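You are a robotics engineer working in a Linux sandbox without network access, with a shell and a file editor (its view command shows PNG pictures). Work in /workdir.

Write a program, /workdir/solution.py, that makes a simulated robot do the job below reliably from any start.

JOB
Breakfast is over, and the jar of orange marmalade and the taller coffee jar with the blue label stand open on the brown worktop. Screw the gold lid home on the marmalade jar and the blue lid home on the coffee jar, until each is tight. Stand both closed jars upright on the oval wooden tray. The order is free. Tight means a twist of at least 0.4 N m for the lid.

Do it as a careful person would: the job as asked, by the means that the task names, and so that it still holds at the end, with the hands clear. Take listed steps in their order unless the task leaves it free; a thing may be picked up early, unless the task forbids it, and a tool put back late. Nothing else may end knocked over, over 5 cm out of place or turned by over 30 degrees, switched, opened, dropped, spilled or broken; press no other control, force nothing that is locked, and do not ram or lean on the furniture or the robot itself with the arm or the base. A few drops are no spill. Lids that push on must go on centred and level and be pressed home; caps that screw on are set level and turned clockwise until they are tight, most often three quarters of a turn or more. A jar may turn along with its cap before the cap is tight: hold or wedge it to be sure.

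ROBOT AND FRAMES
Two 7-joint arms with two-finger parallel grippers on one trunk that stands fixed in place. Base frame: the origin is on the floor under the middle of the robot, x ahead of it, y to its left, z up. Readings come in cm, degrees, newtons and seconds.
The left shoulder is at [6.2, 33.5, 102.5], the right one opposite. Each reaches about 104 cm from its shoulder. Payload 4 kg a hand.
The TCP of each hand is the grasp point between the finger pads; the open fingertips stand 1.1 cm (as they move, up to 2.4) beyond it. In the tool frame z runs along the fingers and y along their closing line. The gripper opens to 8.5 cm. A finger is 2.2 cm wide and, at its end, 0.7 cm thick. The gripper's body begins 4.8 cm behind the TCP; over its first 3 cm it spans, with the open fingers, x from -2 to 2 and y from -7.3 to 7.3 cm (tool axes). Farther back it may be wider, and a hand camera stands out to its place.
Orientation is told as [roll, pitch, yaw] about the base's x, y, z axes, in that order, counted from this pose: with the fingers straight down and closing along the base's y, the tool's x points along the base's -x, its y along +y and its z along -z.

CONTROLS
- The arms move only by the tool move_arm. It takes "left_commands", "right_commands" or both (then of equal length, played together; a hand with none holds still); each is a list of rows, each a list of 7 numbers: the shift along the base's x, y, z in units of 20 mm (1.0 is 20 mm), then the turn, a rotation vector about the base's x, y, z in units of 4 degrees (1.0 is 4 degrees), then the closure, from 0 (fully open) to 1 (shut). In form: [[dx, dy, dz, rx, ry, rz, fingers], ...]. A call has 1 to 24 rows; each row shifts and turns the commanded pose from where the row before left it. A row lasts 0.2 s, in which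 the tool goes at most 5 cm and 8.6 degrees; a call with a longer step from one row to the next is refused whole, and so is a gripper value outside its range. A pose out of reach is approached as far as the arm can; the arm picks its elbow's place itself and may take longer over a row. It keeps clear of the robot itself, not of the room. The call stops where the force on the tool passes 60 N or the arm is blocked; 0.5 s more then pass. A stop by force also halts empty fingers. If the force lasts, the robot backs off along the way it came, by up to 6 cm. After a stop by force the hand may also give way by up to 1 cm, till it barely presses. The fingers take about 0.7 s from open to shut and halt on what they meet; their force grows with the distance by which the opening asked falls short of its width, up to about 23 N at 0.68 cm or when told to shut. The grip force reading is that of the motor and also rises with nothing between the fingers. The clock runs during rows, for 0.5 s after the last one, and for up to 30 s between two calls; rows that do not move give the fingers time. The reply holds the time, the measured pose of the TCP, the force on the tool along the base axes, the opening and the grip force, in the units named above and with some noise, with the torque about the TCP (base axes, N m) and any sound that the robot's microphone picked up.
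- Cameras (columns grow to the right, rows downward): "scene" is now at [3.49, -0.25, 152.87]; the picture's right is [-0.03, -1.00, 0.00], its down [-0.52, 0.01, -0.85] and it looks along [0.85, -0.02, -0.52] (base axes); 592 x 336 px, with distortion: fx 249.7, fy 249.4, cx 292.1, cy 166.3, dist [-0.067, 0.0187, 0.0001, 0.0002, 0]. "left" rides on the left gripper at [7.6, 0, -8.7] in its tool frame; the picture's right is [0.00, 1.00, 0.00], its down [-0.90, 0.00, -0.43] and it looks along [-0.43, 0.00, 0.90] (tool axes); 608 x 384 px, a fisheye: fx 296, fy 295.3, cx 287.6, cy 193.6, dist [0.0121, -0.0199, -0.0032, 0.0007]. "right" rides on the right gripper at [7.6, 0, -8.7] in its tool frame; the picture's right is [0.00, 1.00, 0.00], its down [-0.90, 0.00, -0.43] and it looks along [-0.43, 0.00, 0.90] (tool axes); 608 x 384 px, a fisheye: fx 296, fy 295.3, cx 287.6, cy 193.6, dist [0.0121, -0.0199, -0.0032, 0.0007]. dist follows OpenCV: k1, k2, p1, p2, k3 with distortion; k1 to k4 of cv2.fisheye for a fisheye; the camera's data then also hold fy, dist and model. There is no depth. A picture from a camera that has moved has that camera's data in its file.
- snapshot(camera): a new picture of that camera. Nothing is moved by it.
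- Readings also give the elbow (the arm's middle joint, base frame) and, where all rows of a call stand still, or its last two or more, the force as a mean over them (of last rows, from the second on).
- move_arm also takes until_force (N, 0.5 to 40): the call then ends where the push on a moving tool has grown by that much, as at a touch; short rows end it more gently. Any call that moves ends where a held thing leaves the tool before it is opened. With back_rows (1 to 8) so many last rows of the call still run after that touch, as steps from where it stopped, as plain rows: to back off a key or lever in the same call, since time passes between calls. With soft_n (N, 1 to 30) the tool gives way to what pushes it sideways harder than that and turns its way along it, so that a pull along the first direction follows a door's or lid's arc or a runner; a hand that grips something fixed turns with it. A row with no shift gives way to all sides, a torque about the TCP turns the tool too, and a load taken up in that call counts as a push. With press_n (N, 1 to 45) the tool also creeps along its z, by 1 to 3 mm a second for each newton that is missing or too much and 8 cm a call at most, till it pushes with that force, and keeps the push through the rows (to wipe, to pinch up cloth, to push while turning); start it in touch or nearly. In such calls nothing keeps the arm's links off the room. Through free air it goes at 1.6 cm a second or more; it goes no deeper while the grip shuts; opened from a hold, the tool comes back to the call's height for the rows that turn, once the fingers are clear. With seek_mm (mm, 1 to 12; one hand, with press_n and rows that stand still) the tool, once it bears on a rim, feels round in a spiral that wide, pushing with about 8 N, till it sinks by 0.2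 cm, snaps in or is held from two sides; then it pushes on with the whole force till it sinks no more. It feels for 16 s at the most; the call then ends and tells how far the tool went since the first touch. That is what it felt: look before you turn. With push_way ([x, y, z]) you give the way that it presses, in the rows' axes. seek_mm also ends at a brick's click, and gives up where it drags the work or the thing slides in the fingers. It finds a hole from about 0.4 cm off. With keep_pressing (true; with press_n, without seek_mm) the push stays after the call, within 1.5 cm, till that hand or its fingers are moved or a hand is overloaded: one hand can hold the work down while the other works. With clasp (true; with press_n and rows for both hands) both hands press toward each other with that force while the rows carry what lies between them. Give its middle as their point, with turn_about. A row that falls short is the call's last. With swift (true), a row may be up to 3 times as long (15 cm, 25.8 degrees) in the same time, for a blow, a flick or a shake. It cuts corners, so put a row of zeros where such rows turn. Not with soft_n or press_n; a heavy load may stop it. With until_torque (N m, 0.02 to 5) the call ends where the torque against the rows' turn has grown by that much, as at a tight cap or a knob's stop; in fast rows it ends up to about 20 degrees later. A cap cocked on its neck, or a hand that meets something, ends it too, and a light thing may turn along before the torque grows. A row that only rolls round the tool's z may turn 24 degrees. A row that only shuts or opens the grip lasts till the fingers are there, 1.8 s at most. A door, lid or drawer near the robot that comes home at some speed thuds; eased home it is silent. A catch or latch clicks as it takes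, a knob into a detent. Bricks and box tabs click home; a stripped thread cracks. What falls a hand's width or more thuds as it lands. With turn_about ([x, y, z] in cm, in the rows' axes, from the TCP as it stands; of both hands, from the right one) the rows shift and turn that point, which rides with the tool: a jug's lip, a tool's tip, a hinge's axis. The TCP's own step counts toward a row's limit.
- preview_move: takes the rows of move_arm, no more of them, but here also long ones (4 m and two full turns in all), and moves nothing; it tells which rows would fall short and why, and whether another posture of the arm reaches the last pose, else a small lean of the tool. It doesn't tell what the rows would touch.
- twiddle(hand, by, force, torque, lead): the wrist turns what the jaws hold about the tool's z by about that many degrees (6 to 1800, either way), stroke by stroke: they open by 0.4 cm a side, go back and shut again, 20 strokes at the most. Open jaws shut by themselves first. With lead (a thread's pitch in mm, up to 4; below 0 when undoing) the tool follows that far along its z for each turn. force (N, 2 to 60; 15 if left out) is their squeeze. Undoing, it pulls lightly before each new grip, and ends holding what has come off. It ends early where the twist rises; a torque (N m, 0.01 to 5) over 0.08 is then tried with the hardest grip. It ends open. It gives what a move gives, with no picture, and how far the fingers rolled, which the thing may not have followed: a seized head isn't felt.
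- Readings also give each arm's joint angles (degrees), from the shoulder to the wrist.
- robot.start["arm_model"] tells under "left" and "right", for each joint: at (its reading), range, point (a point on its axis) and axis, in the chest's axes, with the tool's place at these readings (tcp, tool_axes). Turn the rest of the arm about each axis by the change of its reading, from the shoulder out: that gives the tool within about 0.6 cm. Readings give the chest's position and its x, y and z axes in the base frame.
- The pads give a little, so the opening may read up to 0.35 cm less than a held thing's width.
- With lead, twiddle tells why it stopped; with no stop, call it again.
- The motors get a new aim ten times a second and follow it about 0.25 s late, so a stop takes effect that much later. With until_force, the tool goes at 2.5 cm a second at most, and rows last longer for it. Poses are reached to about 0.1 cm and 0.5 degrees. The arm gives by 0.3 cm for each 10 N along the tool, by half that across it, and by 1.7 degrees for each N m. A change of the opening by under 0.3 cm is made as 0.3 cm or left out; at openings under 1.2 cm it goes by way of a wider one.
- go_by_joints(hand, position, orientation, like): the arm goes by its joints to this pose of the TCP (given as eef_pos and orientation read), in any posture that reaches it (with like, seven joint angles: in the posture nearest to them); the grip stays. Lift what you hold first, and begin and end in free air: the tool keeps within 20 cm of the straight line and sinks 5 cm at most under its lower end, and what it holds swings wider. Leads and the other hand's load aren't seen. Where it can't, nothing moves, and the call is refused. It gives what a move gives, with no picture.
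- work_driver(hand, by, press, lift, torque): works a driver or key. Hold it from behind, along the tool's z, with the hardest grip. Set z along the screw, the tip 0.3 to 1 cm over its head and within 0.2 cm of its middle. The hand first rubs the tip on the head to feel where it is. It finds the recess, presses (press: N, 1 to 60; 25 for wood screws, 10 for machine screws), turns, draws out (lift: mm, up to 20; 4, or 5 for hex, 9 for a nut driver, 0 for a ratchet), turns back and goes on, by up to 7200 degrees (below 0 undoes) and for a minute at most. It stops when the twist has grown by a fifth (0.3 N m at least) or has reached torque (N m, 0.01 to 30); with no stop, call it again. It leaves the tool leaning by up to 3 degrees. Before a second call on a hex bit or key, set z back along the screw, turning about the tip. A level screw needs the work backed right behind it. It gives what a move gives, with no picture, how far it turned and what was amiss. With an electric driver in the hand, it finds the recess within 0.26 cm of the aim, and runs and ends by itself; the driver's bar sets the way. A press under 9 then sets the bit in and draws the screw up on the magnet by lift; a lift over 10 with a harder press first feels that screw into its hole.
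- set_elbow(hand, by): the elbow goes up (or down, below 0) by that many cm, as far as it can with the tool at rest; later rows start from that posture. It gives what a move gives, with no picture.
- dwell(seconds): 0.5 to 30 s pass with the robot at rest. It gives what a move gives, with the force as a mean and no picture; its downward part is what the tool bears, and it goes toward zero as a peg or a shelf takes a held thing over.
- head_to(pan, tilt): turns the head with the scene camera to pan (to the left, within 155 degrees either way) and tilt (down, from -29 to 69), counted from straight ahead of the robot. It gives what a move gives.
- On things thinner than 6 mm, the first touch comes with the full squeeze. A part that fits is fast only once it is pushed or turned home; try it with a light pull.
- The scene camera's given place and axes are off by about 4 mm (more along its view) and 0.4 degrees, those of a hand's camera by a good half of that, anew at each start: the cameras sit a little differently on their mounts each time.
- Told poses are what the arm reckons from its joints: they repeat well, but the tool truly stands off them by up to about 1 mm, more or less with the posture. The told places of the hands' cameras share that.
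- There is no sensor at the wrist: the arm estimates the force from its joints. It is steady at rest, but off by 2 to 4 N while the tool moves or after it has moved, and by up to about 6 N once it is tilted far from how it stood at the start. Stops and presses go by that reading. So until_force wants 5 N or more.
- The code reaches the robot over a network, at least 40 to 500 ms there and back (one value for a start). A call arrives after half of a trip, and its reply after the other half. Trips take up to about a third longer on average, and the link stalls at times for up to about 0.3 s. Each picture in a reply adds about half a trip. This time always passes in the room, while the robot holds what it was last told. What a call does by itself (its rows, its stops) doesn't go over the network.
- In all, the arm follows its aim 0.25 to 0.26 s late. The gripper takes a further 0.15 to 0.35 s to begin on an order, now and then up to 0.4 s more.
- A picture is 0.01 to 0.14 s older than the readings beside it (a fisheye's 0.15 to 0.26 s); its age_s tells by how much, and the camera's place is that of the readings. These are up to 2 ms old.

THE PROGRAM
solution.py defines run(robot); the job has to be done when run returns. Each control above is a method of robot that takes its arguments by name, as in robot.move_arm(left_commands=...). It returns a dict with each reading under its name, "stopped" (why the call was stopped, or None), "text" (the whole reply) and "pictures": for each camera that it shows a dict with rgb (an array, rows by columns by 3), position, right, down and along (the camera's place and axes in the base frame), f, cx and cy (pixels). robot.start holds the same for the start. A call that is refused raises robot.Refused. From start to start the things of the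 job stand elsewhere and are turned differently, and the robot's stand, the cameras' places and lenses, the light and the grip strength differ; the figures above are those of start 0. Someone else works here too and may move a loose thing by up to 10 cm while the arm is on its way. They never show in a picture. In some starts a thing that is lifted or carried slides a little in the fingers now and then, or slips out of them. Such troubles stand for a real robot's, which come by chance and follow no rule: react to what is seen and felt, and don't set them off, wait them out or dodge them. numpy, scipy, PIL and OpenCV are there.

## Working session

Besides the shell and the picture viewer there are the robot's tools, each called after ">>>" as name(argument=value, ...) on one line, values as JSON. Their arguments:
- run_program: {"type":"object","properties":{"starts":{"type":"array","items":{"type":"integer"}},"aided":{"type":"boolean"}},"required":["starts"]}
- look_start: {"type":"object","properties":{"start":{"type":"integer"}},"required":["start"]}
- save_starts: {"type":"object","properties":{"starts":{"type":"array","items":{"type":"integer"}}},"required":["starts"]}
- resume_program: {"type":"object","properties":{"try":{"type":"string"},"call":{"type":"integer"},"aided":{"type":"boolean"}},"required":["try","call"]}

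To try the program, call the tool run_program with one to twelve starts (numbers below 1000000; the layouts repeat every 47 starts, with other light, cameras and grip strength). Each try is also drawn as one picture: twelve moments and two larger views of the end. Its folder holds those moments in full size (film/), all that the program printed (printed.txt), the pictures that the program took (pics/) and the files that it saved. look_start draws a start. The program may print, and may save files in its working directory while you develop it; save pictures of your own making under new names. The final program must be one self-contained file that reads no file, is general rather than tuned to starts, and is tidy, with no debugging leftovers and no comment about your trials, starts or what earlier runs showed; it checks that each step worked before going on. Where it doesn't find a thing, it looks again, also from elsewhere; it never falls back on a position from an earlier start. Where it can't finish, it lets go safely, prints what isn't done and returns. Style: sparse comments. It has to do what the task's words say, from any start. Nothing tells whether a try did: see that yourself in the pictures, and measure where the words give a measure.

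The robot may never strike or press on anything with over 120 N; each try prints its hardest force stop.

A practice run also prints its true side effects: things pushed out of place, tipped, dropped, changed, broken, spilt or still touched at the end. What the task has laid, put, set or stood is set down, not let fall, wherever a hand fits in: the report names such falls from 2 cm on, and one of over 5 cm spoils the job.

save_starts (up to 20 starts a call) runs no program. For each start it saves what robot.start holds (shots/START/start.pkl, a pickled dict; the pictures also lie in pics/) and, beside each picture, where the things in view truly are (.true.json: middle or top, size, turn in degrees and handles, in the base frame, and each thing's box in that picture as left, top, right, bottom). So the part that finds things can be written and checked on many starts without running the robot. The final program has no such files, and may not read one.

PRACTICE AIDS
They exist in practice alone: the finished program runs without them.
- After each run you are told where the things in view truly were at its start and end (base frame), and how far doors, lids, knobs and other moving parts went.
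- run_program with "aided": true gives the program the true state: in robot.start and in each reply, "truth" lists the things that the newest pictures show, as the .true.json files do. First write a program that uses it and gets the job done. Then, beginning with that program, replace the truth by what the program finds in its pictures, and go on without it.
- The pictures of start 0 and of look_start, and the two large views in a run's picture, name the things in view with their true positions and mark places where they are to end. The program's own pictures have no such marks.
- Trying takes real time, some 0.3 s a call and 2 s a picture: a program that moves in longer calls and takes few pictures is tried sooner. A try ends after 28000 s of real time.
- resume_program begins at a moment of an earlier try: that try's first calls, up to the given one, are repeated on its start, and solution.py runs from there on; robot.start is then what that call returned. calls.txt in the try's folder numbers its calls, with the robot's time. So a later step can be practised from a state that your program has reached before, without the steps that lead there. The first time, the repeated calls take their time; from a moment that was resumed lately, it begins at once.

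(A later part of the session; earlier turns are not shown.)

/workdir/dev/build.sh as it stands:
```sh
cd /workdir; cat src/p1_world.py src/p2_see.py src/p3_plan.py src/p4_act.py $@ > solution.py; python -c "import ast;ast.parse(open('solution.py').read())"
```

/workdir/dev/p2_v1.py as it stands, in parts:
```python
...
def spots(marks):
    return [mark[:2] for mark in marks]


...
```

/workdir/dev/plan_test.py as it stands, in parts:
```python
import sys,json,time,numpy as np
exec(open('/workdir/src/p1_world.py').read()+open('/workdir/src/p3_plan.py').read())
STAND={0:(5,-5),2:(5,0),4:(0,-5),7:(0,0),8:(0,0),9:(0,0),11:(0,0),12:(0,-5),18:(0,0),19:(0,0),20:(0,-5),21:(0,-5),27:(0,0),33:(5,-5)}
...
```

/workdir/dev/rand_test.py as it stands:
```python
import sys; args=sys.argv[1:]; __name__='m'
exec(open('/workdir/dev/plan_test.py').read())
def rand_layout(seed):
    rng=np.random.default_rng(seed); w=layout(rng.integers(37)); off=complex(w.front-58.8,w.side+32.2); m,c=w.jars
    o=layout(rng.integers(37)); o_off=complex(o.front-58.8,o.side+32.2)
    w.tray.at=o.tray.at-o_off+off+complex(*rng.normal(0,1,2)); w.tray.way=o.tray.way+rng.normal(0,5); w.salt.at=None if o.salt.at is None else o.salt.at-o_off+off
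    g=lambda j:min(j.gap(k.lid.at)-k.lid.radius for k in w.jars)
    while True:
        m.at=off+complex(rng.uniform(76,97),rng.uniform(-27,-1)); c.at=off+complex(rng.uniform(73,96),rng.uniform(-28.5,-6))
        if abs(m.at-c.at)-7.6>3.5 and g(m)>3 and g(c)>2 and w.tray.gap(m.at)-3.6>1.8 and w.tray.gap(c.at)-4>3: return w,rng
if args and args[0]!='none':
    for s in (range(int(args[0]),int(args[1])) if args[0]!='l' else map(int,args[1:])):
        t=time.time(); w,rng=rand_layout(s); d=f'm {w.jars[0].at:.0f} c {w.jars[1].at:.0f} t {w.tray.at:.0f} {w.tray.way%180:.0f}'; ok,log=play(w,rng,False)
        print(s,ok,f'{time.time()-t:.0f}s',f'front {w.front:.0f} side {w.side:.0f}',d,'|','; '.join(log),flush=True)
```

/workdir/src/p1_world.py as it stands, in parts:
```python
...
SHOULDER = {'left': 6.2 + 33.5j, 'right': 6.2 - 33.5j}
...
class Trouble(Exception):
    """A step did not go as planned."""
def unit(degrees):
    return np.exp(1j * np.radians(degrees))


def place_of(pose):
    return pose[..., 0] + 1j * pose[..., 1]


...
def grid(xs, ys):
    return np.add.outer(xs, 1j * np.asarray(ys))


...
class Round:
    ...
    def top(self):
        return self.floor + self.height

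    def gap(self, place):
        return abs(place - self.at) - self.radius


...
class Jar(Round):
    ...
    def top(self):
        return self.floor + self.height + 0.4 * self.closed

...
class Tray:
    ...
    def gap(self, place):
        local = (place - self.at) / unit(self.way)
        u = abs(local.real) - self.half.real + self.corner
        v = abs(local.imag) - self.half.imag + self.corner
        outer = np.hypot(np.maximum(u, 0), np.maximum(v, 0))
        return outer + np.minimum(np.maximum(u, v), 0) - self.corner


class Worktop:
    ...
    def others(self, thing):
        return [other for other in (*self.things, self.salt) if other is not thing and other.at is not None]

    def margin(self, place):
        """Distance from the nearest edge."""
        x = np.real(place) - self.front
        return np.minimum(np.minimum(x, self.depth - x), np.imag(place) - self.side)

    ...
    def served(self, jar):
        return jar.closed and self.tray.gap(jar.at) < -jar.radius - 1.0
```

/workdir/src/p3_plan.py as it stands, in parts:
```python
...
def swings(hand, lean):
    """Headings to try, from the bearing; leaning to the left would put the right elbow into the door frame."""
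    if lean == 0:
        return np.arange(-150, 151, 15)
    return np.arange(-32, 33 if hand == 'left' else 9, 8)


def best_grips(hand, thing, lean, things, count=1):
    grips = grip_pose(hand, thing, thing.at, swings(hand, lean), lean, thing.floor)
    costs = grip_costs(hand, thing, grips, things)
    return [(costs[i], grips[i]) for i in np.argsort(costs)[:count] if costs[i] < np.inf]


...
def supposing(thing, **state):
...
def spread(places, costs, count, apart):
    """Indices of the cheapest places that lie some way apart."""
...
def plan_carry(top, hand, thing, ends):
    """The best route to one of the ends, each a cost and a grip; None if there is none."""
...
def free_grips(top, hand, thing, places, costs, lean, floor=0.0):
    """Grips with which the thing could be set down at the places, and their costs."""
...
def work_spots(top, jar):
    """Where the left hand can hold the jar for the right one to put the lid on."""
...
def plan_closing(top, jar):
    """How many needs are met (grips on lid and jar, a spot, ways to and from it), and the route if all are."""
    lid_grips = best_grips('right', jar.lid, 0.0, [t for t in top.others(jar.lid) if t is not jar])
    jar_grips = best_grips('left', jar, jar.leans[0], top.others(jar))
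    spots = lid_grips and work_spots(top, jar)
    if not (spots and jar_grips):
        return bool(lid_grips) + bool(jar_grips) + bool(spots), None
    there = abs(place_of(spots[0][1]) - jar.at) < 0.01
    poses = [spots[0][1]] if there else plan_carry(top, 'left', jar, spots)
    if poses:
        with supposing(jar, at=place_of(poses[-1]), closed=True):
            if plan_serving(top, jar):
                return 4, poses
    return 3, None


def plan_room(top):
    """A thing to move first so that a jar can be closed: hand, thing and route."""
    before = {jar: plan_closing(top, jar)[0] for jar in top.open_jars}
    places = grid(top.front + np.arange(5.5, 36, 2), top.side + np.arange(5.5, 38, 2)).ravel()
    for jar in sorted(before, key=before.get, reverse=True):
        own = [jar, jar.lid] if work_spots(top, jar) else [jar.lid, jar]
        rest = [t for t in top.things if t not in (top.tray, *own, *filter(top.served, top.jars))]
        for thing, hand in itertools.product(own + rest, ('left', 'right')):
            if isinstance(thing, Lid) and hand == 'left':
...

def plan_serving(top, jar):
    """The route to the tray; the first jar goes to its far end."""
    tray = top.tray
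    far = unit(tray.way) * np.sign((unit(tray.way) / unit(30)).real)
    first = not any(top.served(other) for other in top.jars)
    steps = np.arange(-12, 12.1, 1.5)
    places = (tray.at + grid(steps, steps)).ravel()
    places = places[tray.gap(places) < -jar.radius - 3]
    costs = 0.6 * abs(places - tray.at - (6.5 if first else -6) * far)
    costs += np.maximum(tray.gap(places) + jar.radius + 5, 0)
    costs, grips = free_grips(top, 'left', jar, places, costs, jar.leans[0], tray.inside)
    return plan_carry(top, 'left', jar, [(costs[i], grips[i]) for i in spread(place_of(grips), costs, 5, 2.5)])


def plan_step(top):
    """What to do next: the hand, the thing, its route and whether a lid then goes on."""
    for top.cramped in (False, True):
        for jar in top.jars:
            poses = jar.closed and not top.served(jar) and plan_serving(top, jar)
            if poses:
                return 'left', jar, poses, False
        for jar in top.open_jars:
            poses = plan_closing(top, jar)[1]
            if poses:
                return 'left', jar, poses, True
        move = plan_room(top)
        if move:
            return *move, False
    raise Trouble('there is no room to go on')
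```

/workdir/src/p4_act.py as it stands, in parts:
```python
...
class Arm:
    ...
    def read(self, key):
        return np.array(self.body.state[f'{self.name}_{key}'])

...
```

```bash
for i in $(seq 57); do pgrep -f rand_test.p[y] >/dev/null || break; sleep 10; done; cat /tmp/rt?.txt | wc -l; grep -h False /tmp/rt?.txt | sed 's/np.complex128//g' | cut -c1-380
```

```text
500
57 False 3s front 64 side -33 m 101-2j c 91-14j t 89+20j 6 | r blue (71.9,-18.8|13)>(71.2,-15.2|61); CLOSE coff (90.4,-14.1|-30)>(69.2,-27.2|-36); l coff (69.2,-27.2|-44)>(94.1,21.5|-8); r gold (72.5,-6.4|22)>(71.2,-7.2|22) l12; no room; {'tray': (89.6+20j), 'marmalade jar': (101.2-1.6j), 'coffee jar': (94.4+21.6j), 'gold lid': (71.1-7.5j)}
85 False 2s front 64 side -32 m 99-6j c 83-14j t 83+12j 175 | r gold (72.8,-6.5|22)>(69.4,-6.5|23) l12; no room; {'tray': (82.6+12j), 'marmalade jar': (99.6-6.5j), 'coffee jar': (82.9-12.9j), 'gold lid': (69.2-6.5j), 'blue lid': (71.7-19.4j)}
147 False 2s front 64 side -33 m 97-20j c 80-13j t 85+13j 178 | r gold (72.7,-6.2|6)>(69.4,-5.3|24) l12; no room; {'tray': (84.6+12.2j), 'marmalade jar': (97.5-18.8j), 'coffee jar': (80.3-13.4j), 'gold lid': (69.3-5.2j), 'blue lid': (72.2-18.8j)}
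177 False 2s front 64 side -37 m 98-28j c 96-13j t 83+7j 179 | r blue (71.7,-23.9|8)>(71.1,-20.0|42); r blue (71.1,-20.2|42)>(71.1,-18.0|58); r coff (96.4,-12.8|13)>(89.1,-12.0|7); CLOSE coff (89.2,-11.8|-13)>(69.1,-30.0|-37); l coff (69.3,-29.8|-45)>(88.8,6.8|-18); r marm (98.3,-27.3|4)>(73.1,-24.0|8); no room; {'tray': (82.8+6.8j), 'marmalade jar': (73.2-23.7j), 'coffee jar':
246 False 9s front 64 side -33 m 97-21j c 97-7j t 97+13j 17 | r blue (71.7,-19.1|12)>(71.3,-15.4|46); CLOSE coff (97.3,-6.9|-16)>(69.3,-27.4|-36); l coff (69.2,-27.4|-44)>(93.8,14.8|-12); r gold (73.6,-6.1|22)>(71.3,-7.4|22) l12; r marm (96.5,-21.8|7)>(85.3,-5.4|20); no room; {'tray': (96.8+13.3j), 'marmalade jar': (85.3-5.4j), 'coffee jar': (93.8+14.9j), 'gold lid': (71.2-7.5j
324 False 7s front 59 side -37 m 94-13j c 81-21j t 95+10j 6 | r gold (67.5,-10.7|20)>(66.5,-5.3|25); CLOSE marm (93.9,-12.5|-36)>(64.1,-16.8|-33); l marm (64.1,-16.9|-41)>(92.8,10.7|-15); no room; {'tray': (95.8+9.2j), 'marmalade jar': (92.8+10.7j), 'coffee jar': (80.4-20.9j), 'blue lid': (66.5-24.3j)}
382 False 6s front 64 side -37 m 84-27j c 97-26j t 97+10j 13 | r gold (73.1,-11.6|18)>(69.3,-3.6|25); CLOSE marm (83.4,-27.3|-46)>(69.9,-14.6|-13); l marm (70.0,-14.4|-37)>(92.6,8.4|-16); r blue (72.3,-24.1|8)>(71.3,-13.6|17); r coff (98.0,-26.3|4)>(75.3,0.4|26); no room; {'tray': (97.1+9.9j), 'marmalade jar': (92.5+8.4j), 'coffee jar': (75.2+0.3j), 'blue lid': (71.3-13.8j)}
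392 False 6s front 64 side -32 m 93-24j c 92-10j t 97+15j 13 | r blue (72.0,-18.6|13)>(71.4,-14.7|61); CLOSE coff (92.2,-11.1|-27)>(69.4,-26.7|-36); l coff (69.3,-26.6|-44)>(93.8,13.2|-13); r gold (73.1,-6.6|22)>(69.4,-6.7|23) l12; r marm (93.9,-24.0|6)>(83.4,-8.7|18); no room; {'tray': (96.8+14.7j), 'marmalade jar': (83.2-8.7j), 'coffee jar': (93.9+13.1j), 'gold lid': (69.4-6.
402 False 5s front 64 side -32 m 99-26j c 82-12j t 96+12j 12 | r gold (72.9,-5.8|15)>(69.6,-4.3|25) l12; no room; {'tray': (95.8+11.7j), 'marmalade jar': (98.8-26.2j), 'coffee jar': (81.7-11.7j), 'gold lid': (69.6-4.3j), 'blue lid': (72.5-18.9j)}
479 False 10s front 64 side -32 m 87-8j c 100-14j t 97+13j 4 | r gold (73.0,-5.7|23)>(71.2,-6.4|23) l12; r blue (71.6,-19.8|12)>(71.2,-16.4|45); r blue (71.1,-16.5|45)>(71.2,-14.4|76); CLOSE marm (87.4,-7.5|-27)>(72.3,-24.8|-25); l marm (72.4,-24.7|-25)>(93.8,13.6|-13); r coff (98.9,-14.1|12)>(81.2,-2.4|23); no room; {'tray': (96.8+13.6j), 'marmalade jar': (93.9+13.6j), 'coffee
```

```bash
cd /workdir && python - <<'EOF'
def sub(path, old, new):
    s = open(path).read()
    assert s.count(old) == 1, (path, old, s.count(old))
    open(path, 'w').write(s.replace(old, new))
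p='src/p3_plan.py'
sub(p,"""        return bool(lid_grips) + bool(jar_grips) + bool(spots), None
""","""        movable = jar_grips or best_grips('right', jar, jar.leans[0], top.others(jar))
        return sum(map(bool, (lid_grips, movable, jar_grips, spots))), None
""")
sub(p,"""                return 4, poses
    return 3, None""","""                return 5, poses
    return 4, None""")
a=open(p).read()
start,end=a.index("def plan_serving"),a.index("def plan_step")
new='''def tray_spots(top, jar):
    """Costs and grips with which the jar could be stood on the tray; the first jar goes to its far end."""
    tray = top.tray
    far = unit(tray.way) * np.sign((unit(tray.way) / unit(30)).real)
    first = not any(top.served(other) for other in top.jars)
    steps = np.arange(-12, 12.1, 1.5)
    places = (tray.at + grid(steps, steps)).ravel()
    places = places[tray.gap(places) < -jar.radius - 3]
    costs = 0.6 * abs(places - tray.at - (6.5 if first else -6) * far)
    costs += np.maximum(tray.gap(places) + jar.radius + 5, 0)
    costs, grips = free_grips(top, 'left', jar, places, costs, jar.leans[0], tray.inside)
    return [(costs[i], grips[i]) for i in spread(place_of(grips), costs, 15, 2.5)]


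def plan_serving(top, jar):
    """The route to a spot on the tray that leaves the other jar a choice of spots."""
    def leaves_room(spot):
        with supposing(jar, at=place_of(spot[1])):
            return all(top.served(other) or len(tray_spots(top, other)) > 1 for other in top.jars)

    return plan_carry(top, 'left', jar, itertools.islice(filter(leaves_room, tray_spots(top, jar)), 5))


'''
open(p,'w').write(a[:start]+new+a[end:])
EOF
export OMP_NUM_THREADS=1; (python dev/rand_test.py l 85 147 177 246 > /tmp/a.txt &) ; python dev/rand_test.py l 324 382 392 402 479 > /tmp/b.txt; sleep 10; cat /tmp/a.txt /tmp/b.txt | sed 's/np.complex128//g' | cut -c1-520
```

```text
85 False 2s front 64 side -32 m 99-6j c 83-14j t 83+12j 175 | r gold (72.8,-6.5|22)>(69.4,-6.5|23) l12; no room; {'tray': (82.6+12j), 'marmalade jar': (99.6-6.5j), 'coffee jar': (82.9-12.9j), 'gold lid': (69.2-6.5j), 'blue lid': (71.7-19.4j)}
147 True 10s front 64 side -33 m 97-20j c 80-13j t 85+13j 178 | r gold (72.7,-6.2|6)>(69.4,-5.3|24) l12; l coff (80.3,-13.4|-32)>(83.4,-7.3|-28); r marm (97.5,-18.8|17)>(85.4,-23.3|7); r blue (72.2,-18.8|-62)>(71.4,-25.3|52); CLOSE marm (85.3,-23.3|-20)>(69.0,-15.7|-14); l marm (69.0,-15.7|-38)>(90.6,12.2|-14); r blue (71.5,-25.3|22)>(69.4,-7.3|52); CLOSE coff (83.4,-7.4|-36)>(69.4,-27.3|-44); l coff (69.3,-27.3|-44)>(78.6,12.2|-16)
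177 False 2s front 64 side -37 m 98-28j c 96-13j t 83+7j 179 | r blue (71.7,-23.9|8)>(71.1,-20.0|42); r blue (71.1,-20.2|42)>(71.1,-18.0|58); r coff (96.4,-12.8|13)>(89.1,-12.0|7); CLOSE coff (89.2,-11.8|-13)>(69.1,-30.0|-37); l coff (69.3,-29.8|-45)>(88.8,6.8|-18); r marm (98.3,-27.3|4)>(73.1,-24.0|8); no room; {'tray': (82.8+6.8j), 'marmalade jar': (73.2-23.7j), 'coffee jar': (88.5+6.9j), 'gold lid': (73.6-10.6j)}
246 True 2s front 64 side -33 m 97-21j c 97-7j t 97+13j 17 | r blue (71.7,-19.1|12)>(71.3,-15.4|46); CLOSE coff (97.3,-6.9|-16)>(69.3,-27.4|-36); l coff (69.2,-27.4|-44)>(93.8,17.8|-10); r gold (73.6,-6.1|22)>(71.3,-7.4|22) l12; r marm (96.5,-21.8|7)>(85.3,-5.4|20); CLOSE marm (85.3,-5.4|-26)>(68.9,-26.8|-44); l marm (69.2,-26.7|-44)>(89.3,7.3|-17)
324 True 2s front 59 side -37 m 94-13j c 81-21j t 95+10j 6 | r gold (67.5,-10.7|20)>(66.5,-5.3|25); CLOSE marm (93.9,-12.5|-36)>(64.1,-16.8|-33); l marm (64.1,-16.9|-41)>(91.3,4.7|-19); CLOSE coff (80.4,-20.9|-36)>(66.5,-11.8|-37); l coff (66.4,-11.7|-37)>(86.8,12.2|-39)
382 True 1s front 64 side -37 m 84-27j c 97-26j t 97+10j 13 | r gold (73.1,-11.6|18)>(69.3,-3.6|25); CLOSE marm (83.4,-27.3|-46)>(69.9,-14.6|-13); l marm (70.0,-14.4|-37)>(94.1,14.4|-12); r blue (72.3,-24.1|8)>(71.3,-13.6|17); r coff (98.0,-26.3|4)>(75.3,0.4|26); CLOSE coff (75.2,0.3|-26)>(69.3,-30.6|-45); l coff (69.3,-30.5|-45)>(89.6,5.4|-19)
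392 True 2s front 64 side -32 m 93-24j c 92-10j t 97+15j 13 | r blue (72.0,-18.6|13)>(71.4,-14.7|61); CLOSE coff (92.2,-11.1|-27)>(69.4,-26.7|-36); l coff (69.3,-26.6|-44)>(93.8,19.2|-9); r gold (73.1,-6.6|22)>(69.4,-6.7|23) l12; r marm (93.9,-24.0|6)>(83.4,-8.7|18); CLOSE marm (83.2,-8.7|-29)>(71.0,-25.1|-34); l marm (71.1,-25.2|-42)>(89.3,8.7|-17)
402 False 4s front 64 side -32 m 99-26j c 82-12j t 96+12j 12 | r gold (72.9,-5.8|15)>(69.6,-4.3|25) l12; no room; {'tray': (95.8+11.7j), 'marmalade jar': (98.8-26.2j), 'coffee jar': (81.7-11.7j), 'gold lid': (69.6-4.3j), 'blue lid': (72.5-18.9j)}
479 False 19s front 64 side -32 m 87-8j c 100-14j t 97+13j 4 | r gold (73.0,-5.7|23)>(71.2,-6.4|23) l12; r blue (71.6,-19.8|12)>(71.2,-16.4|45); l marm (87.4,-7.5|-27)>(85.2,-4.4|-26); r coff (98.9,-14.1|20)>(87.2,-18.4|19); no room; {'tray': (96.8+13.6j), 'marmalade jar': (85.1-4.5j), 'coffee jar': (87.3-18.3j), 'gold lid': (71.4-6.2j), 'blue lid': (71.1-16.5j)}
```

```bash
cd /workdir && python - <<'EOF'
p='src/p3_plan.py'
a=open(p).read()
start,end=a.index("def plan_room"),a.index("def tray_spots")
new='''def shifts(top, jar):
    """Moves that might make room to close the jar: hand, thing and the grip that sets it down."""
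    places = grid(top.front + np.arange(5.5, 36, 2), top.side + np.arange(5.5, 38, 2)).ravel()
    own = [jar, jar.lid] if work_spots(top, jar) else [jar.lid, jar]
    rest = [t for t in top.things if t not in (top.tray, *own, *filter(top.served, top.jars))]
    for thing, hand in itertools.product(own + rest, ('left', 'right')):
        leans = [lean for lean in thing.leans if best_grips(hand, thing, lean, top.others(thing))]
        if not leans or (isinstance(thing, Lid) and hand == 'left'):
            continue
        if isinstance(thing, Lid):
            reach = abs(places - SHOULDER['right'])
            costs = np.maximum(reach - 68, 0) + 0.7 * np.maximum(top.side + 26 - places.imag, 0)
            costs[reach > 70.5] = np.inf
        else:
            costs = 0.7 * np.maximum(abs(places - SHOULDER['left']) - 88, 0)
            costs += sum(np.maximum(10 - j.lid.gap(places), 0) for j in top.open_jars)
        costs += 0.1 * abs(places - thing.at) + np.maximum(7.5 - top.margin(places), 0)
        costs[abs(places - thing.at) < 1.5] = np.inf
        near = np.argsort(costs)[:120]
        costs, grips = free_grips(top, hand, thing, places[near], costs[near], leans[0])
        for i in spread(place_of(grips), costs, 6, 3.5):
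            yield hand, thing, grips[i]


def plan_room(top, jar, moves):
    """Hand, thing and route of the first of so many moves that together meet another of the jar's needs."""
    before = plan_closing(top, jar)[0]
    for hand, thing, grip in shifts(top, jar):
        with supposing(thing, at=place_of(grip)):
            gain = plan_closing(top, jar)[0] - before
            helps = gain > 0 or (gain == 0 and moves > 1 and plan_room(top, jar, moves - 1))
        poses = helps and plan_carry(top, hand, thing, [(0, grip)])
        if poses:
            return hand, thing, poses
    return None


'''
a=a[:start]+new+a[end:]
start=a.index("def plan_step")
a=a[:start]+'''def plan_step(top):
    """What to do next: the hand, the thing, its route and whether a lid then goes on."""
    for top.cramped, moves in ((False, 1), (True, 1), (True, 2)):
        for jar in top.jars:
            poses = jar.closed and not top.served(jar) and plan_serving(top, jar)
            if poses:
                return 'left', jar, poses, False
        met = {}
        for jar in top.open_jars:
            met[jar], poses = plan_closing(top, jar)
            if poses:
                return 'left', jar, poses, True
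        for jar in sorted(met, key=met.get, reverse=True):
            move = plan_room(top, jar, moves)
            if move:
                return *move, False
    raise Trouble('there is no room to go on')
'''
open(p,'w').write(a)
EOF
export OMP_NUM_THREADS=1; (python dev/rand_test.py l 85 177 > /tmp/a.txt &) ; timeout 500 python dev/rand_test.py l 402 479 > /tmp/b.txt; sleep 20; cat /tmp/a.txt /tmp/b.txt | sed 's/np.complex128//g' | cut -c1-620; python dev/rand_dbg.py 177
```

```text
85 True 7s front 64 side -32 m 99-6j c 83-14j t 83+12j 175 | r gold (72.8,-6.5|22)>(69.4,-6.5|23) l12; !r blue (71.7,-19.4|-18)>(69.4,-16.5|60); r blue (69.4,-16.3|60)>(69.4,-14.5|62); CLOSE coff (82.9,-12.9|-39)>(69.4,-26.5|-20); l coff (69.3,-26.6|-44)>(88.6,10.5|-16); r marm (99.6,-6.5|16)>(83.4,-8.5|18); CLOSE marm (83.4,-8.4|-28)>(72.5,-23.4|-25); l marm (72.4,-23.4|-41)>(76.6,13.5|-16)
177 False 6s front 64 side -37 m 98-28j c 96-13j t 83+7j 179 | r blue (71.7,-23.9|8)>(71.1,-20.0|42); r blue (71.1,-20.2|42)>(71.1,-18.0|58); r coff (96.4,-12.8|13)>(89.1,-12.0|7); CLOSE coff (89.2,-11.8|-13)>(69.1,-30.0|-37); l coff (69.3,-29.8|-45)>(88.8,6.8|-18); r marm (98.3,-27.3|4)>(73.1,-24.0|8); no room; {'tray': (82.8+6.8j), 'marmalade jar': (73.2-23.7j), 'coffee jar': (88.5+6.9j), 'gold lid': (73.6-10.6j)}
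402 True 11s front 64 side -32 m 99-26j c 82-12j t 96+12j 12 | r gold (72.9,-5.8|15)>(69.6,-4.3|25) l12; !r marm (98.8,-26.2|4)>(83.6,-22.3|16); l coff (81.7,-11.7|-39)>(83.6,-8.3|-28); r blue (72.5,-18.9|147)>(71.6,-22.3|145); l marm (83.8,-22.3|-12)>(75.6,-14.3|-3); CLOSE marm (75.7,-14.5|-3)>(69.2,-14.7|-5); l marm (69.5,-14.9|-37)>(94.3,16.2|-11); r blue (71.7,-22.2|10)>(69.6,-10.3|-40); CLOSE coff (83.5,-8.3|-36)>(69.6,-26.3|-35); l coff (69.7,-26.4|-43)>(86.8,8.7|7)
479 False 192s front 64 side -32 m 87-8j c 100-14j t 97+13j 4 | r gold (73.0,-5.7|23)>(71.2,-6.4|23) l12; r blue (71.6,-19.8|12)>(71.2,-16.4|45); l marm (87.4,-7.5|-27)>(85.2,-4.4|-26); r coff (98.9,-14.1|20)>(87.2,-18.4|19); no room; {'tray': (96.8+13.6j), 'marmalade jar': (85.1-4.5j), 'coffee jar': (87.3-18.3j), 'gold lid': (71.4-6.2j), 'blue lid': (71.1-16.5j)}
== 177 False 8
   marmalade jar spots [] L True R True lid0 False lidleans [] route False level 2 reach 88.1 67.7
```

```bash
cd /workdir && sed -i "s/return np.arange(-32, 33 if hand == 'left' else 9, 8)/return np.arange(-32, 33 if hand == 'left' or lean < 15 else 9, 8)/" src/p3_plan.py && export OMP_NUM_THREADS=1 OPENBLAS_NUM_THREADS=1; (python dev/plan_test.py 0 > /tmp/pt0.txt 2>&1; python dev/rand_test.py 500 720 > /tmp/rt0.txt 2>&1) & (python dev/rand_test.py l 177 22 142 151 186 198 > /tmp/a.txt;  python dev/rand_test.py 750 1000 > /tmp/rt1.txt 2>&1); wait; cat /tmp/rt?.txt /tmp/a.txt /tmp/pt0.txt | wc -l; grep -h False /tmp/rt?.txt /tmp/a.txt /tmp/pt0.txt| sed 's/np.complex128//g' | cut -c1-420
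```

```text
Still running in the background as job /tmp/bash_jobs.1000/b497e4c32b08 (pid 2103).
```

```bash
cat /tmp/bash_jobs.1000/b497e4c32b08/stdout; cd /workdir; cat /tmp/rt?.txt | awk -F';' '{print NF}' | sort -n | uniq -c | tr '\n' ' '; echo; cat /tmp/rt?.txt | grep -c '!'; cat /tmp/rt?.txt | awk '{print $3}' | sort -n | tail -3; grep 'l12\|!' /tmp/pt0.txt | grep -o '^[0-9]* \|[^;]*l12\|![^;]*' | tr '\n' ' ' | cut -c1-1500
```

```text
513
507 False 209s front 64 side -32 m 98-22j c 95-7j t 99+16j 21 | r blue (71.2,-19.3|12)>(71.0,-14.6|46); r gold (73.1,-5.8|55)>(69.0,-2.6|26) l12; r marm (98.5,-22.1|7)>(83.0,-2.6|22); l marm (83.1,-2.5|-25)>(79.0,3.4|-22); r coff (95.2,-7.5|16)>(85.0,-8.6|18); no room; {'tray': (98.9+15.3j), 'marmalade jar': (79.1+3.5j), 'coffee jar': (84.9-8.7j), 'gold lid': (69-2.6j), 'blue lid': (71.1-14.6j)}
778 False 177s front 64 side -37 m 84-31j c 90-17j t 97+10j 9 | r blue (72.2,-24.2|23)>(71.3,-19.9|57); r marm (84.0,-31.7|1)>(75.3,0.1|26); no room; {'tray': (97.1+10.1j), 'marmalade jar': (75.3+0.2j), 'coffee jar': (90.3-17.1j), 'gold lid': (73-11.5j), 'blue lid': (71.3-19.7j)}
     97 4     175 5     127 6      45 7      24 8       1 9       1 10 
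0
19s
177s
209s
2 True 6.6s front 64 side -32 r gold (73.0,-6.0|22)>(69.3,-6.7|23) l12 5   r gold (73.0,-6.0|22)>(71.3,-6.7|22) l12 26 True 7.6s front 64 side -32 r gold (73.0,-6.0|22)>(69.3,-6.7|23) l12 34   r gold (73.0,-6.0|46)>(69.3,-6.7|23) l12 
```

```bash
cd /workdir && python - <<'EOF'
p='src/p3_plan.py'
s=open(p).read()
old="""            return all(top.served(other) or len(tray_spots(top, other)) > 1 for other in top.jars)
"""
assert old in s
s=s.replace(old,"""            return all(top.served(other) or len(tray_spots(top, other)) >= 2 - top.cramped for other in top.jars)
""").replace("that leaves the other jar a choice of spots","that leaves room for the other jar")
open(p,'w').write(s)
EOF
bash dev/build.sh dev/log.py dev/log2.py; awk 'length>116 {print FILENAME":"FNR": "length}' src/*.py; wc -l solution.py
```

```text
1227 solution.py
```

>>> run_program(starts=[98,128,96,99,120,127,105,113,114,115], aided=true)

```text
start 98: the program ran to its end; ended at 547 s after 315 calls; force stops 0; side effects: none; picture: runs/035_start98/film.png
truly, at the start (base frame, cm): orange marmalade jar middle [96.0, -19.3, 89.9], turned 65.0 degrees; oval wooden tray middle [74.3, 11.0, 85.6], turned -91.0 degrees; coffee jar middle [83.3, -27.1, 92.9], turned 147.0 degrees
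truly, at the end (base frame, cm): orange marmalade jar middle [81.2, 8.1, 90.5], turned 117.0 degrees; oval wooden tray middle [74.3, 11.0, 85.6], turned -91.0 degrees; coffee jar middle [68.5, 8.3, 93.5], turned 174.0 degrees; lid middle [68.5, 8.3, 100.7], turned -109.0 degrees; lid middle [81.2, 8.1, 95.3], turned 114.0 degrees; salt shaker middle [64.4, 46.0, 89.2], turned -90.0 degrees; sliding worktop middle [79.7, -1.1, 83.7], slid to 0.0 (shut 0.0, open 30.5)
truly, parts that move: sliding worktop slides from 0 (shut) to 305 (open) mm: 0 at the start, 0 to 0.1 on the way, 0 at the end; passenger headrest slides from 0 (shut) to 60 (open) mm: -0 at the start, -0 to -0 on the way, -0 at the end; plate drawer slides from 0 (shut) to 300 (open) mm: 0 at the start, 0 to 0 on the way, 0 at the end; narrow seat headrest slides from 0 (shut) to 60 (open) mm: -0 at the start, -0 to -0 on the way, -0 at the end
74 Setback: the marmalade jar is not well between the fingers.
206 Setback: the coffee jar has slipped.
315 The gold lid is tight; the marmalade jar stands on the tray.
315 The blue lid is tight; the coffee jar stands on the tray.

start 128: the program ran to its end; ended at 576 s after 306 calls; force stops 0; side effects: none; picture: runs/035_start128/film.png
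truly, at the start (base frame, cm): orange marmalade jar middle [99.0, -25.6, 89.9], turned -50.0 degrees; oval wooden tray middle [79.7, 15.9, 85.6], turned 3.0 degrees; coffee jar middle [78.0, -28.0, 92.9], turned 179.0 degrees; lid middle [73.0, -6.0, 85.5], turned -90.0 degrees; lid middle [72.0, -19.0, 86.1], turned -90.0 degrees
truly, at the end (base frame, cm): orange marmalade jar middle [77.2, 8.5, 90.5], turned -26.0 degrees; oval wooden tray middle [79.7, 15.9, 85.6], turned 3.0 degrees; coffee jar middle [80.2, 22.0, 93.5], turned -167.0 degrees; lid middle [80.2, 22.0, 100.7], turned 93.0 degrees; lid middle [77.2, 8.5, 95.4], turned 139.0 degrees; salt shaker middle [69.0, 46.0, 89.2], turned -90.0 degrees; sliding worktop middle [84.7, -1.1, 83.7], slid to 0.01 (shut 0.0, open 30.5)
truly, parts that move: sliding worktop slides from 0 (shut) to 305 (open) mm: 0 at the start, 0 to 0.1 on the way, 0.1 at the end; passenger headrest slides from 0 (shut) to 60 (open) mm: -0 at the start, -0 to -0 on the way, -0 at the end; plate drawer slides from 0 (shut) to 300 (open) mm: 0 at the start, 0 to 0 on the way, 0 at the end; narrow seat headrest slides from 0 (shut) to 60 (open) mm: -0 at the start, -0 to -0 on the way, -0 at the end; cutlery drawer slides from 0 (shut) to 300 (open) mm: 0 at the start, 0 to 0 on the way, 0 at the end
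306 The gold lid is tight; the marmalade jar stands on the tray.
306 The blue lid is tight; the coffee jar stands on the tray.

start 96: the program ran to its end; ended at 623 s after 379 calls; force stops 0; side effects: none; picture: runs/035_start96/film.png
truly, at the start (base frame, cm): orange marmalade jar middle [85.6, -9.8, 89.9], turned 1.0 degrees; oval wooden tray middle [77.7, 15.4, 85.6], turned 109.0 degrees; coffee jar middle [90.6, -27.8, 92.9], turned -57.0 degrees; lid middle [72.0, -19.0, 86.1], turned -90.0 degrees; lid middle [73.0, -6.0, 85.5], turned -90.0 degrees
truly, at the end (base frame, cm): orange marmalade jar middle [83.9, 19.9, 90.5], turned 6.0 degrees; oval wooden tray middle [77.7, 15.4, 85.6], turned 109.0 degrees; coffee jar middle [71.5, 13.9, 93.5], turned -5.0 degrees; lid middle [71.5, 13.9, 100.7], turned 174.0 degrees; lid middle [83.9, 19.9, 95.4], turned 166.0 degrees; salt shaker middle [68.2, 46.0, 89.2], turned -90.0 degrees; sliding worktop middle [84.7, -1.1, 83.7], slid to 0.0 (shut 0.0, open 30.5)
truly, parts that move: sliding worktop slides from 0 (shut) to 305 (open) mm: 0 at the start, 0 to 0 on the way, 0 at the end; passenger headrest slides from 0 (shut) to 60 (open) mm: -0 at the start, -0 to -0 on the way, -0 at the end; plate drawer slides from 0 (shut) to 300 (open) mm: 0 at the start, 0 to 0 on the way, 0 at the end; narrow seat headrest slides from 0 (shut) to 60 (open) mm: -0 at the start, -0 to -0 on the way, -0 at the end; cutlery drawer slides from 0 (shut) to 300 (open) mm: 0 at the start, 0 to 0 on the way, 0 at the end
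379 The gold lid is tight; the marmalade jar stands on the tray.
379 The blue lid is tight; the coffee jar stands on the tray.

start 99: the program ran to its end; ended at 587 s after 346 calls; force stops 0; side effects: none; picture: runs/035_start99/film.png
truly, at the start (base frame, cm): orange marmalade jar middle [95.0, -9.7, 89.9], turned -145.0 degrees; oval wooden tray middle [80.3, 16.5, 85.6], turned 74.0 degrees; coffee jar middle [85.9, -26.5, 92.9], turned 70.0 degrees
truly, at the end (base frame, cm): orange marmalade jar middle [73.0, 16.6, 90.5], turned -127.0 degrees; oval wooden tray middle [80.3, 16.5, 85.6], turned 74.0 degrees; coffee jar middle [83.7, 15.0, 93.5], turned 111.0 degrees; lid middle [73.0, 16.6, 95.3], turned 153.0 degrees; lid middle [83.7, 15.0, 100.7], turned 172.0 degrees; sliding worktop middle [84.7, -1.1, 83.7], slid to 0.02 (shut 0.0, open 30.5); salt shaker middle [92.5, 46.0, 89.2], turned -90.0 degrees
truly, parts that move: sliding worktop slides from 0 (shut) to 305 (open) mm: 0 at the start, 0 to 0.2 on the way, 0.2 at the end; passenger headrest slides from 0 (shut) to 60 (open) mm: -0 at the start, -0 to -0 on the way, -0 at the end; plate drawer slides from 0 (shut) to 300 (open) mm: 0 at the start, 0 to 0 on the way, 0 at the end; narrow seat headrest slides from 0 (shut) to 60 (open) mm: -0 at the start, -0 to -0 on the way, -0 at the end
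33 Setback: the coffee jar has moved.
92 Setback: the blue lid is not to be seen from above.
346 The gold lid is tight; the marmalade jar stands on the tray.
346 The blue lid is tight; the coffee jar stands on the tray.

start 120: the program ran to its end; ended at 635 s after 324 calls; force stops 0; side effects: none; picture: runs/035_start120/film.png
truly, at the start (base frame, cm): orange marmalade jar middle [89.1, -7.0, 89.9], turned 10.0 degrees; oval wooden tray middle [86.3, 13.7, 85.6], turned 80.0 degrees; coffee jar middle [98.8, -22.2, 92.9], turned -69.0 degrees; lid middle [73.0, -6.0, 85.5], turned -90.0 degrees
truly, at the end (base frame, cm): orange marmalade jar middle [92.6, 12.4, 90.5], turned 31.0 degrees; oval wooden tray middle [86.3, 13.7, 85.6], turned 80.0 degrees; coffee jar middle [80.4, 15.6, 93.5], turned -65.0 degrees; lid middle [80.4, 15.6, 100.7], turned 168.0 degrees; salt shaker middle [84.0, 33.0, 89.2], turned -90.0 degrees; lid middle [92.6, 12.4, 95.4], turned 114.0 degrees; sliding worktop middle [84.7, -1.1, 83.7], slid to 0.01 (shut 0.0, open 30.5)
truly, parts that move: sliding worktop slides from 0 (shut) to 305 (open) mm: 0 at the start, 0 to 0.1 on the way, 0.1 at the end; passenger headrest slides from 0 (shut) to 60 (open) mm: -0 at the start, -0 to -0 on the way, -0 at the end; plate drawer slides from 0 (shut) to 300 (open) mm: 0 at the start, 0 to 0 on the way, 0 at the end; narrow seat headrest slides from 0 (shut) to 60 (open) mm: -0 at the start, -0 to -0 on the way, -0 at the end
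47 Setback: the coffee jar has moved.
324 The gold lid is tight; the marmalade jar stands on the tray.
324 The blue lid is tight; the coffee jar stands on the tray.

start 127: the program ran to its end; ended at 524 s after 293 calls; force stops 0; side effects: none; picture: runs/035_start127/film.png
truly, at the start (base frame, cm): orange marmalade jar middle [100.9, -12.6, 89.9], turned 166.0 degrees; oval wooden tray middle [87.5, 7.4, 85.6], turned 93.0 degrees; coffee jar middle [90.1, -22.7, 92.9], turned -16.0 degrees; lid middle [73.0, -11.0, 85.5], turned -90.0 degrees
truly, at the end (base frame, cm): orange marmalade jar middle [80.3, 4.7, 90.5], turned -172.0 degrees; oval wooden tray middle [87.5, 7.4, 85.6], turned 93.0 degrees; coffee jar middle [92.4, 9.1, 93.5], turned 16.0 degrees; lid middle [80.3, 4.7, 95.3], turned 130.0 degrees; lid middle [92.4, 9.1, 100.7], turned 159.0 degrees; sliding worktop middle [84.7, -6.1, 83.7], slid to 0.0 (shut 0.0, open 30.5)
truly, parts that move: sliding worktop slides from 0 (shut) to 305 (open) mm: 0 at the start, 0 to 0 on the way, 0 at the end; passenger headrest slides from 0 (shut) to 60 (open) mm: -0 at the start, -0 to -0 on the way, -0 at the end; plate drawer slides from 0 (shut) to 300 (open) mm: 0 at the start, 0 to 0 on the way, 0 at the end; narrow seat headrest slides from 0 (shut) to 60 (open) mm: -0 at the start, -0 to -0 on the way, -0 at the end
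293 The gold lid is tight; the marmalade jar stands on the tray.
293 The blue lid is tight; the coffee jar stands on the tray.

start 105: the program ran to its end; ended at 569 s after 347 calls; force stops 0; side effects: none; picture: runs/035_start105/film.png
truly, at the start (base frame, cm): orange marmalade jar middle [84.6, -0.8, 89.9], turned 85.0 degrees; oval wooden tray middle [82.2, 16.9, 85.6], turned -89.0 degrees; coffee jar middle [94.0, -14.5, 92.9], turned 95.0 degrees; lid middle [67.0, -19.0, 86.1], turned -90.0 degrees; lid middle [68.0, -6.0, 85.5], turned -90.0 degrees
truly, at the end (base frame, cm): orange marmalade jar middle [89.5, 17.3, 90.5], turned 95.0 degrees; oval wooden tray middle [82.2, 16.9, 85.6], turned -89.0 degrees; coffee jar middle [77.5, 17.3, 93.5], turned 114.0 degrees; lid middle [77.5, 17.3, 100.7], turned -132.0 degrees; lid middle [89.5, 17.3, 95.3], turned 152.0 degrees; sliding worktop middle [79.7, -1.1, 83.7], slid to 0.0 (shut 0.0, open 30.5); salt shaker middle [79.0, 59.0, 89.2], turned -90.0 degrees
truly, parts that move: sliding worktop slides from 0 (shut) to 305 (open) mm: 0 at the start, 0 to 0 on the way, 0 at the end; passenger headrest slides from 0 (shut) to 60 (open) mm: -0 at the start, -0 to -0 on the way, -0 at the end; narrow seat headrest slides from 0 (shut) to 60 (open) mm: -0 at the start, -0 to -0 on the way, -0 at the end; plate drawer slides from 0 (shut) to 300 (open) mm: 0 at the start, 0 to 0 on the way, 0 at the end
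84 Setback: the coffee jar has moved.
347 The gold lid is tight; the marmalade jar stands on the tray.
347 The blue lid is tight; the coffee jar stands on the tray.

start 113: the program ran to its end; ended at 405 s after 242 calls; force stops 0; side effects: none; picture: runs/035_start113/film.png
truly, at the start (base frame, cm): orange marmalade jar middle [86.9, -7.3, 89.9], turned 123.0 degrees; oval wooden tray middle [76.7, 16.6, 85.6], turned 101.0 degrees; coffee jar middle [78.9, -23.1, 92.9], turned 101.0 degrees; lid middle [67.0, -19.0, 86.1], turned -90.0 degrees; lid middle [68.0, -6.0, 85.5], turned -90.0 degrees
truly, at the end (base frame, cm): orange marmalade jar middle [82.9, 18.4, 90.5], turned 143.0 degrees; oval wooden tray middle [76.7, 16.6, 85.6], turned 101.0 degrees; coffee jar middle [71.1, 15.4, 93.5], turned 150.0 degrees; lid middle [71.1, 15.4, 100.7], turned -132.0 degrees; lid middle [82.9, 18.4, 95.3], turned -108.0 degrees; sliding worktop middle [79.7, -1.0, 83.7], slid to 0.0 (shut 0.0, open 30.5)
truly, parts that move: sliding worktop slides from 0 (shut) to 305 (open) mm: 0 at the start, 0 to 0 on the way, 0 at the end; narrow seat headrest slides from 0 (shut) to 60 (open) mm: -0 at the start, -0 to -0 on the way, -0 at the end; passenger headrest slides from 0 (shut) to 60 (open) mm: -0 at the start, -0 to -0 on the way, -0 at the end; plate drawer slides from 0 (shut) to 300 (open) mm: 0 at the start, 0 to 0 on the way, 0 at the end
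242 The gold lid is tight; the marmalade jar stands on the tray.
242 The blue lid is tight; the coffee jar stands on the tray.

start 114: the program ran to its end; ended at 509 s after 274 calls; force stops 0; side effects: none; picture: runs/035_start114/film.png
truly, at the start (base frame, cm): orange marmalade jar middle [76.5, -31.0, 89.9], turned 13.0 degrees; oval wooden tray middle [86.7, 9.4, 85.6], turned 101.0 degrees; coffee jar middle [89.2, -25.3, 92.9], turned 64.0 degrees
truly, at the end (base frame, cm): orange marmalade jar middle [93.3, 11.0, 90.5], turned 28.0 degrees; oval wooden tray middle [86.7, 9.4, 85.6], turned 101.0 degrees; coffee jar middle [81.5, 7.9, 93.5], turned 85.0 degrees; lid middle [81.5, 7.9, 100.7], turned 165.0 degrees; lid middle [93.3, 11.0, 95.3], turned 111.0 degrees; salt shaker middle [88.7, 41.0, 89.2], turned -90.0 degrees; sliding worktop middle [79.7, -6.1, 83.7], slid to 0.01 (shut 0.0, open 30.5); narrow seat headrest middle [109.8, 23.3, 109.1], slid to -0.0 (shut 0.0, open 6.0)
truly, parts that move: sliding worktop slides from 0 (shut) to 305 (open) mm: 0 at the start, 0 to 0.1 on the way, 0.1 at the end; narrow seat headrest slides from 0 (shut) to 60 (open) mm: -0 at the start, -0 to -0 on the way, -0 at the end; passenger headrest slides from 0 (shut) to 60 (open) mm: -0 at the start, -0 to -0 on the way, -0 at the end; plate drawer slides from 0 (shut) to 300 (open) mm: 0 at the start, 0 to 0 on the way, 0 at the end
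274 The gold lid is tight; the marmalade jar stands on the tray.
274 The blue lid is tight; the coffee jar stands on the tray.

start 115: the program ran to its end; ended at 545 s after 306 calls; force stops 0; side effects: none; picture: runs/035_start115/film.png
truly, at the start (base frame, cm): orange marmalade jar middle [96.9, -14.4, 89.9], turned -82.0 degrees; oval wooden tray middle [76.0, 11.1, 85.6], turned -176.0 degrees; coffee jar middle [93.3, -32.3, 92.9], turned -64.0 degrees; lid middle [68.0, -11.0, 85.5], turned -90.0 degrees; lid middle [67.0, -24.0, 86.1], turned -90.0 degrees
truly, at the end (base frame, cm): orange marmalade jar middle [74.2, 17.2, 90.5], turned -58.0 degrees; oval wooden tray middle [76.0, 11.1, 85.6], turned -176.0 degrees; coffee jar middle [75.7, 3.6, 93.5], turned -31.0 degrees; lid middle [74.2, 17.2, 95.3], turned -123.0 degrees; lid middle [75.7, 3.6, 100.7], turned -116.0 degrees; salt shaker middle [67.2, 41.0, 89.2], turned -90.0 degrees; sliding worktop middle [79.7, -6.0, 83.7], slid to 0.0 (shut 0.0, open 30.5); narrow seat headrest middle [109.8, 23.3, 109.1], slid to -0.0 (shut 0.0, open 6.0)
truly, parts that move: sliding worktop slides from 0 (shut) to 305 (open) mm: 0 at the start, 0 to 0.1 on the way, 0 at the end; narrow seat headrest slides from 0 (shut) to 60 (open) mm: -0 at the start, -0 to -0 on the way, -0 at the end; passenger headrest slides from 0 (shut) to 60 (open) mm: -0 at the start, -0 to -0 on the way, -0 at the end; plate drawer slides from 0 (shut) to 300 (open) mm: 0 at the start, 0 to 0 on the way, 0 at the end; cutlery drawer slides from 0 (shut) to 300 (open) mm: 0 at the start, 0 to 0 on the way, 0 at the end
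306 The gold lid is tight; the marmalade jar stands on the tray.
306 The blue lid is tight; the coffee jar stands on the tray.
```

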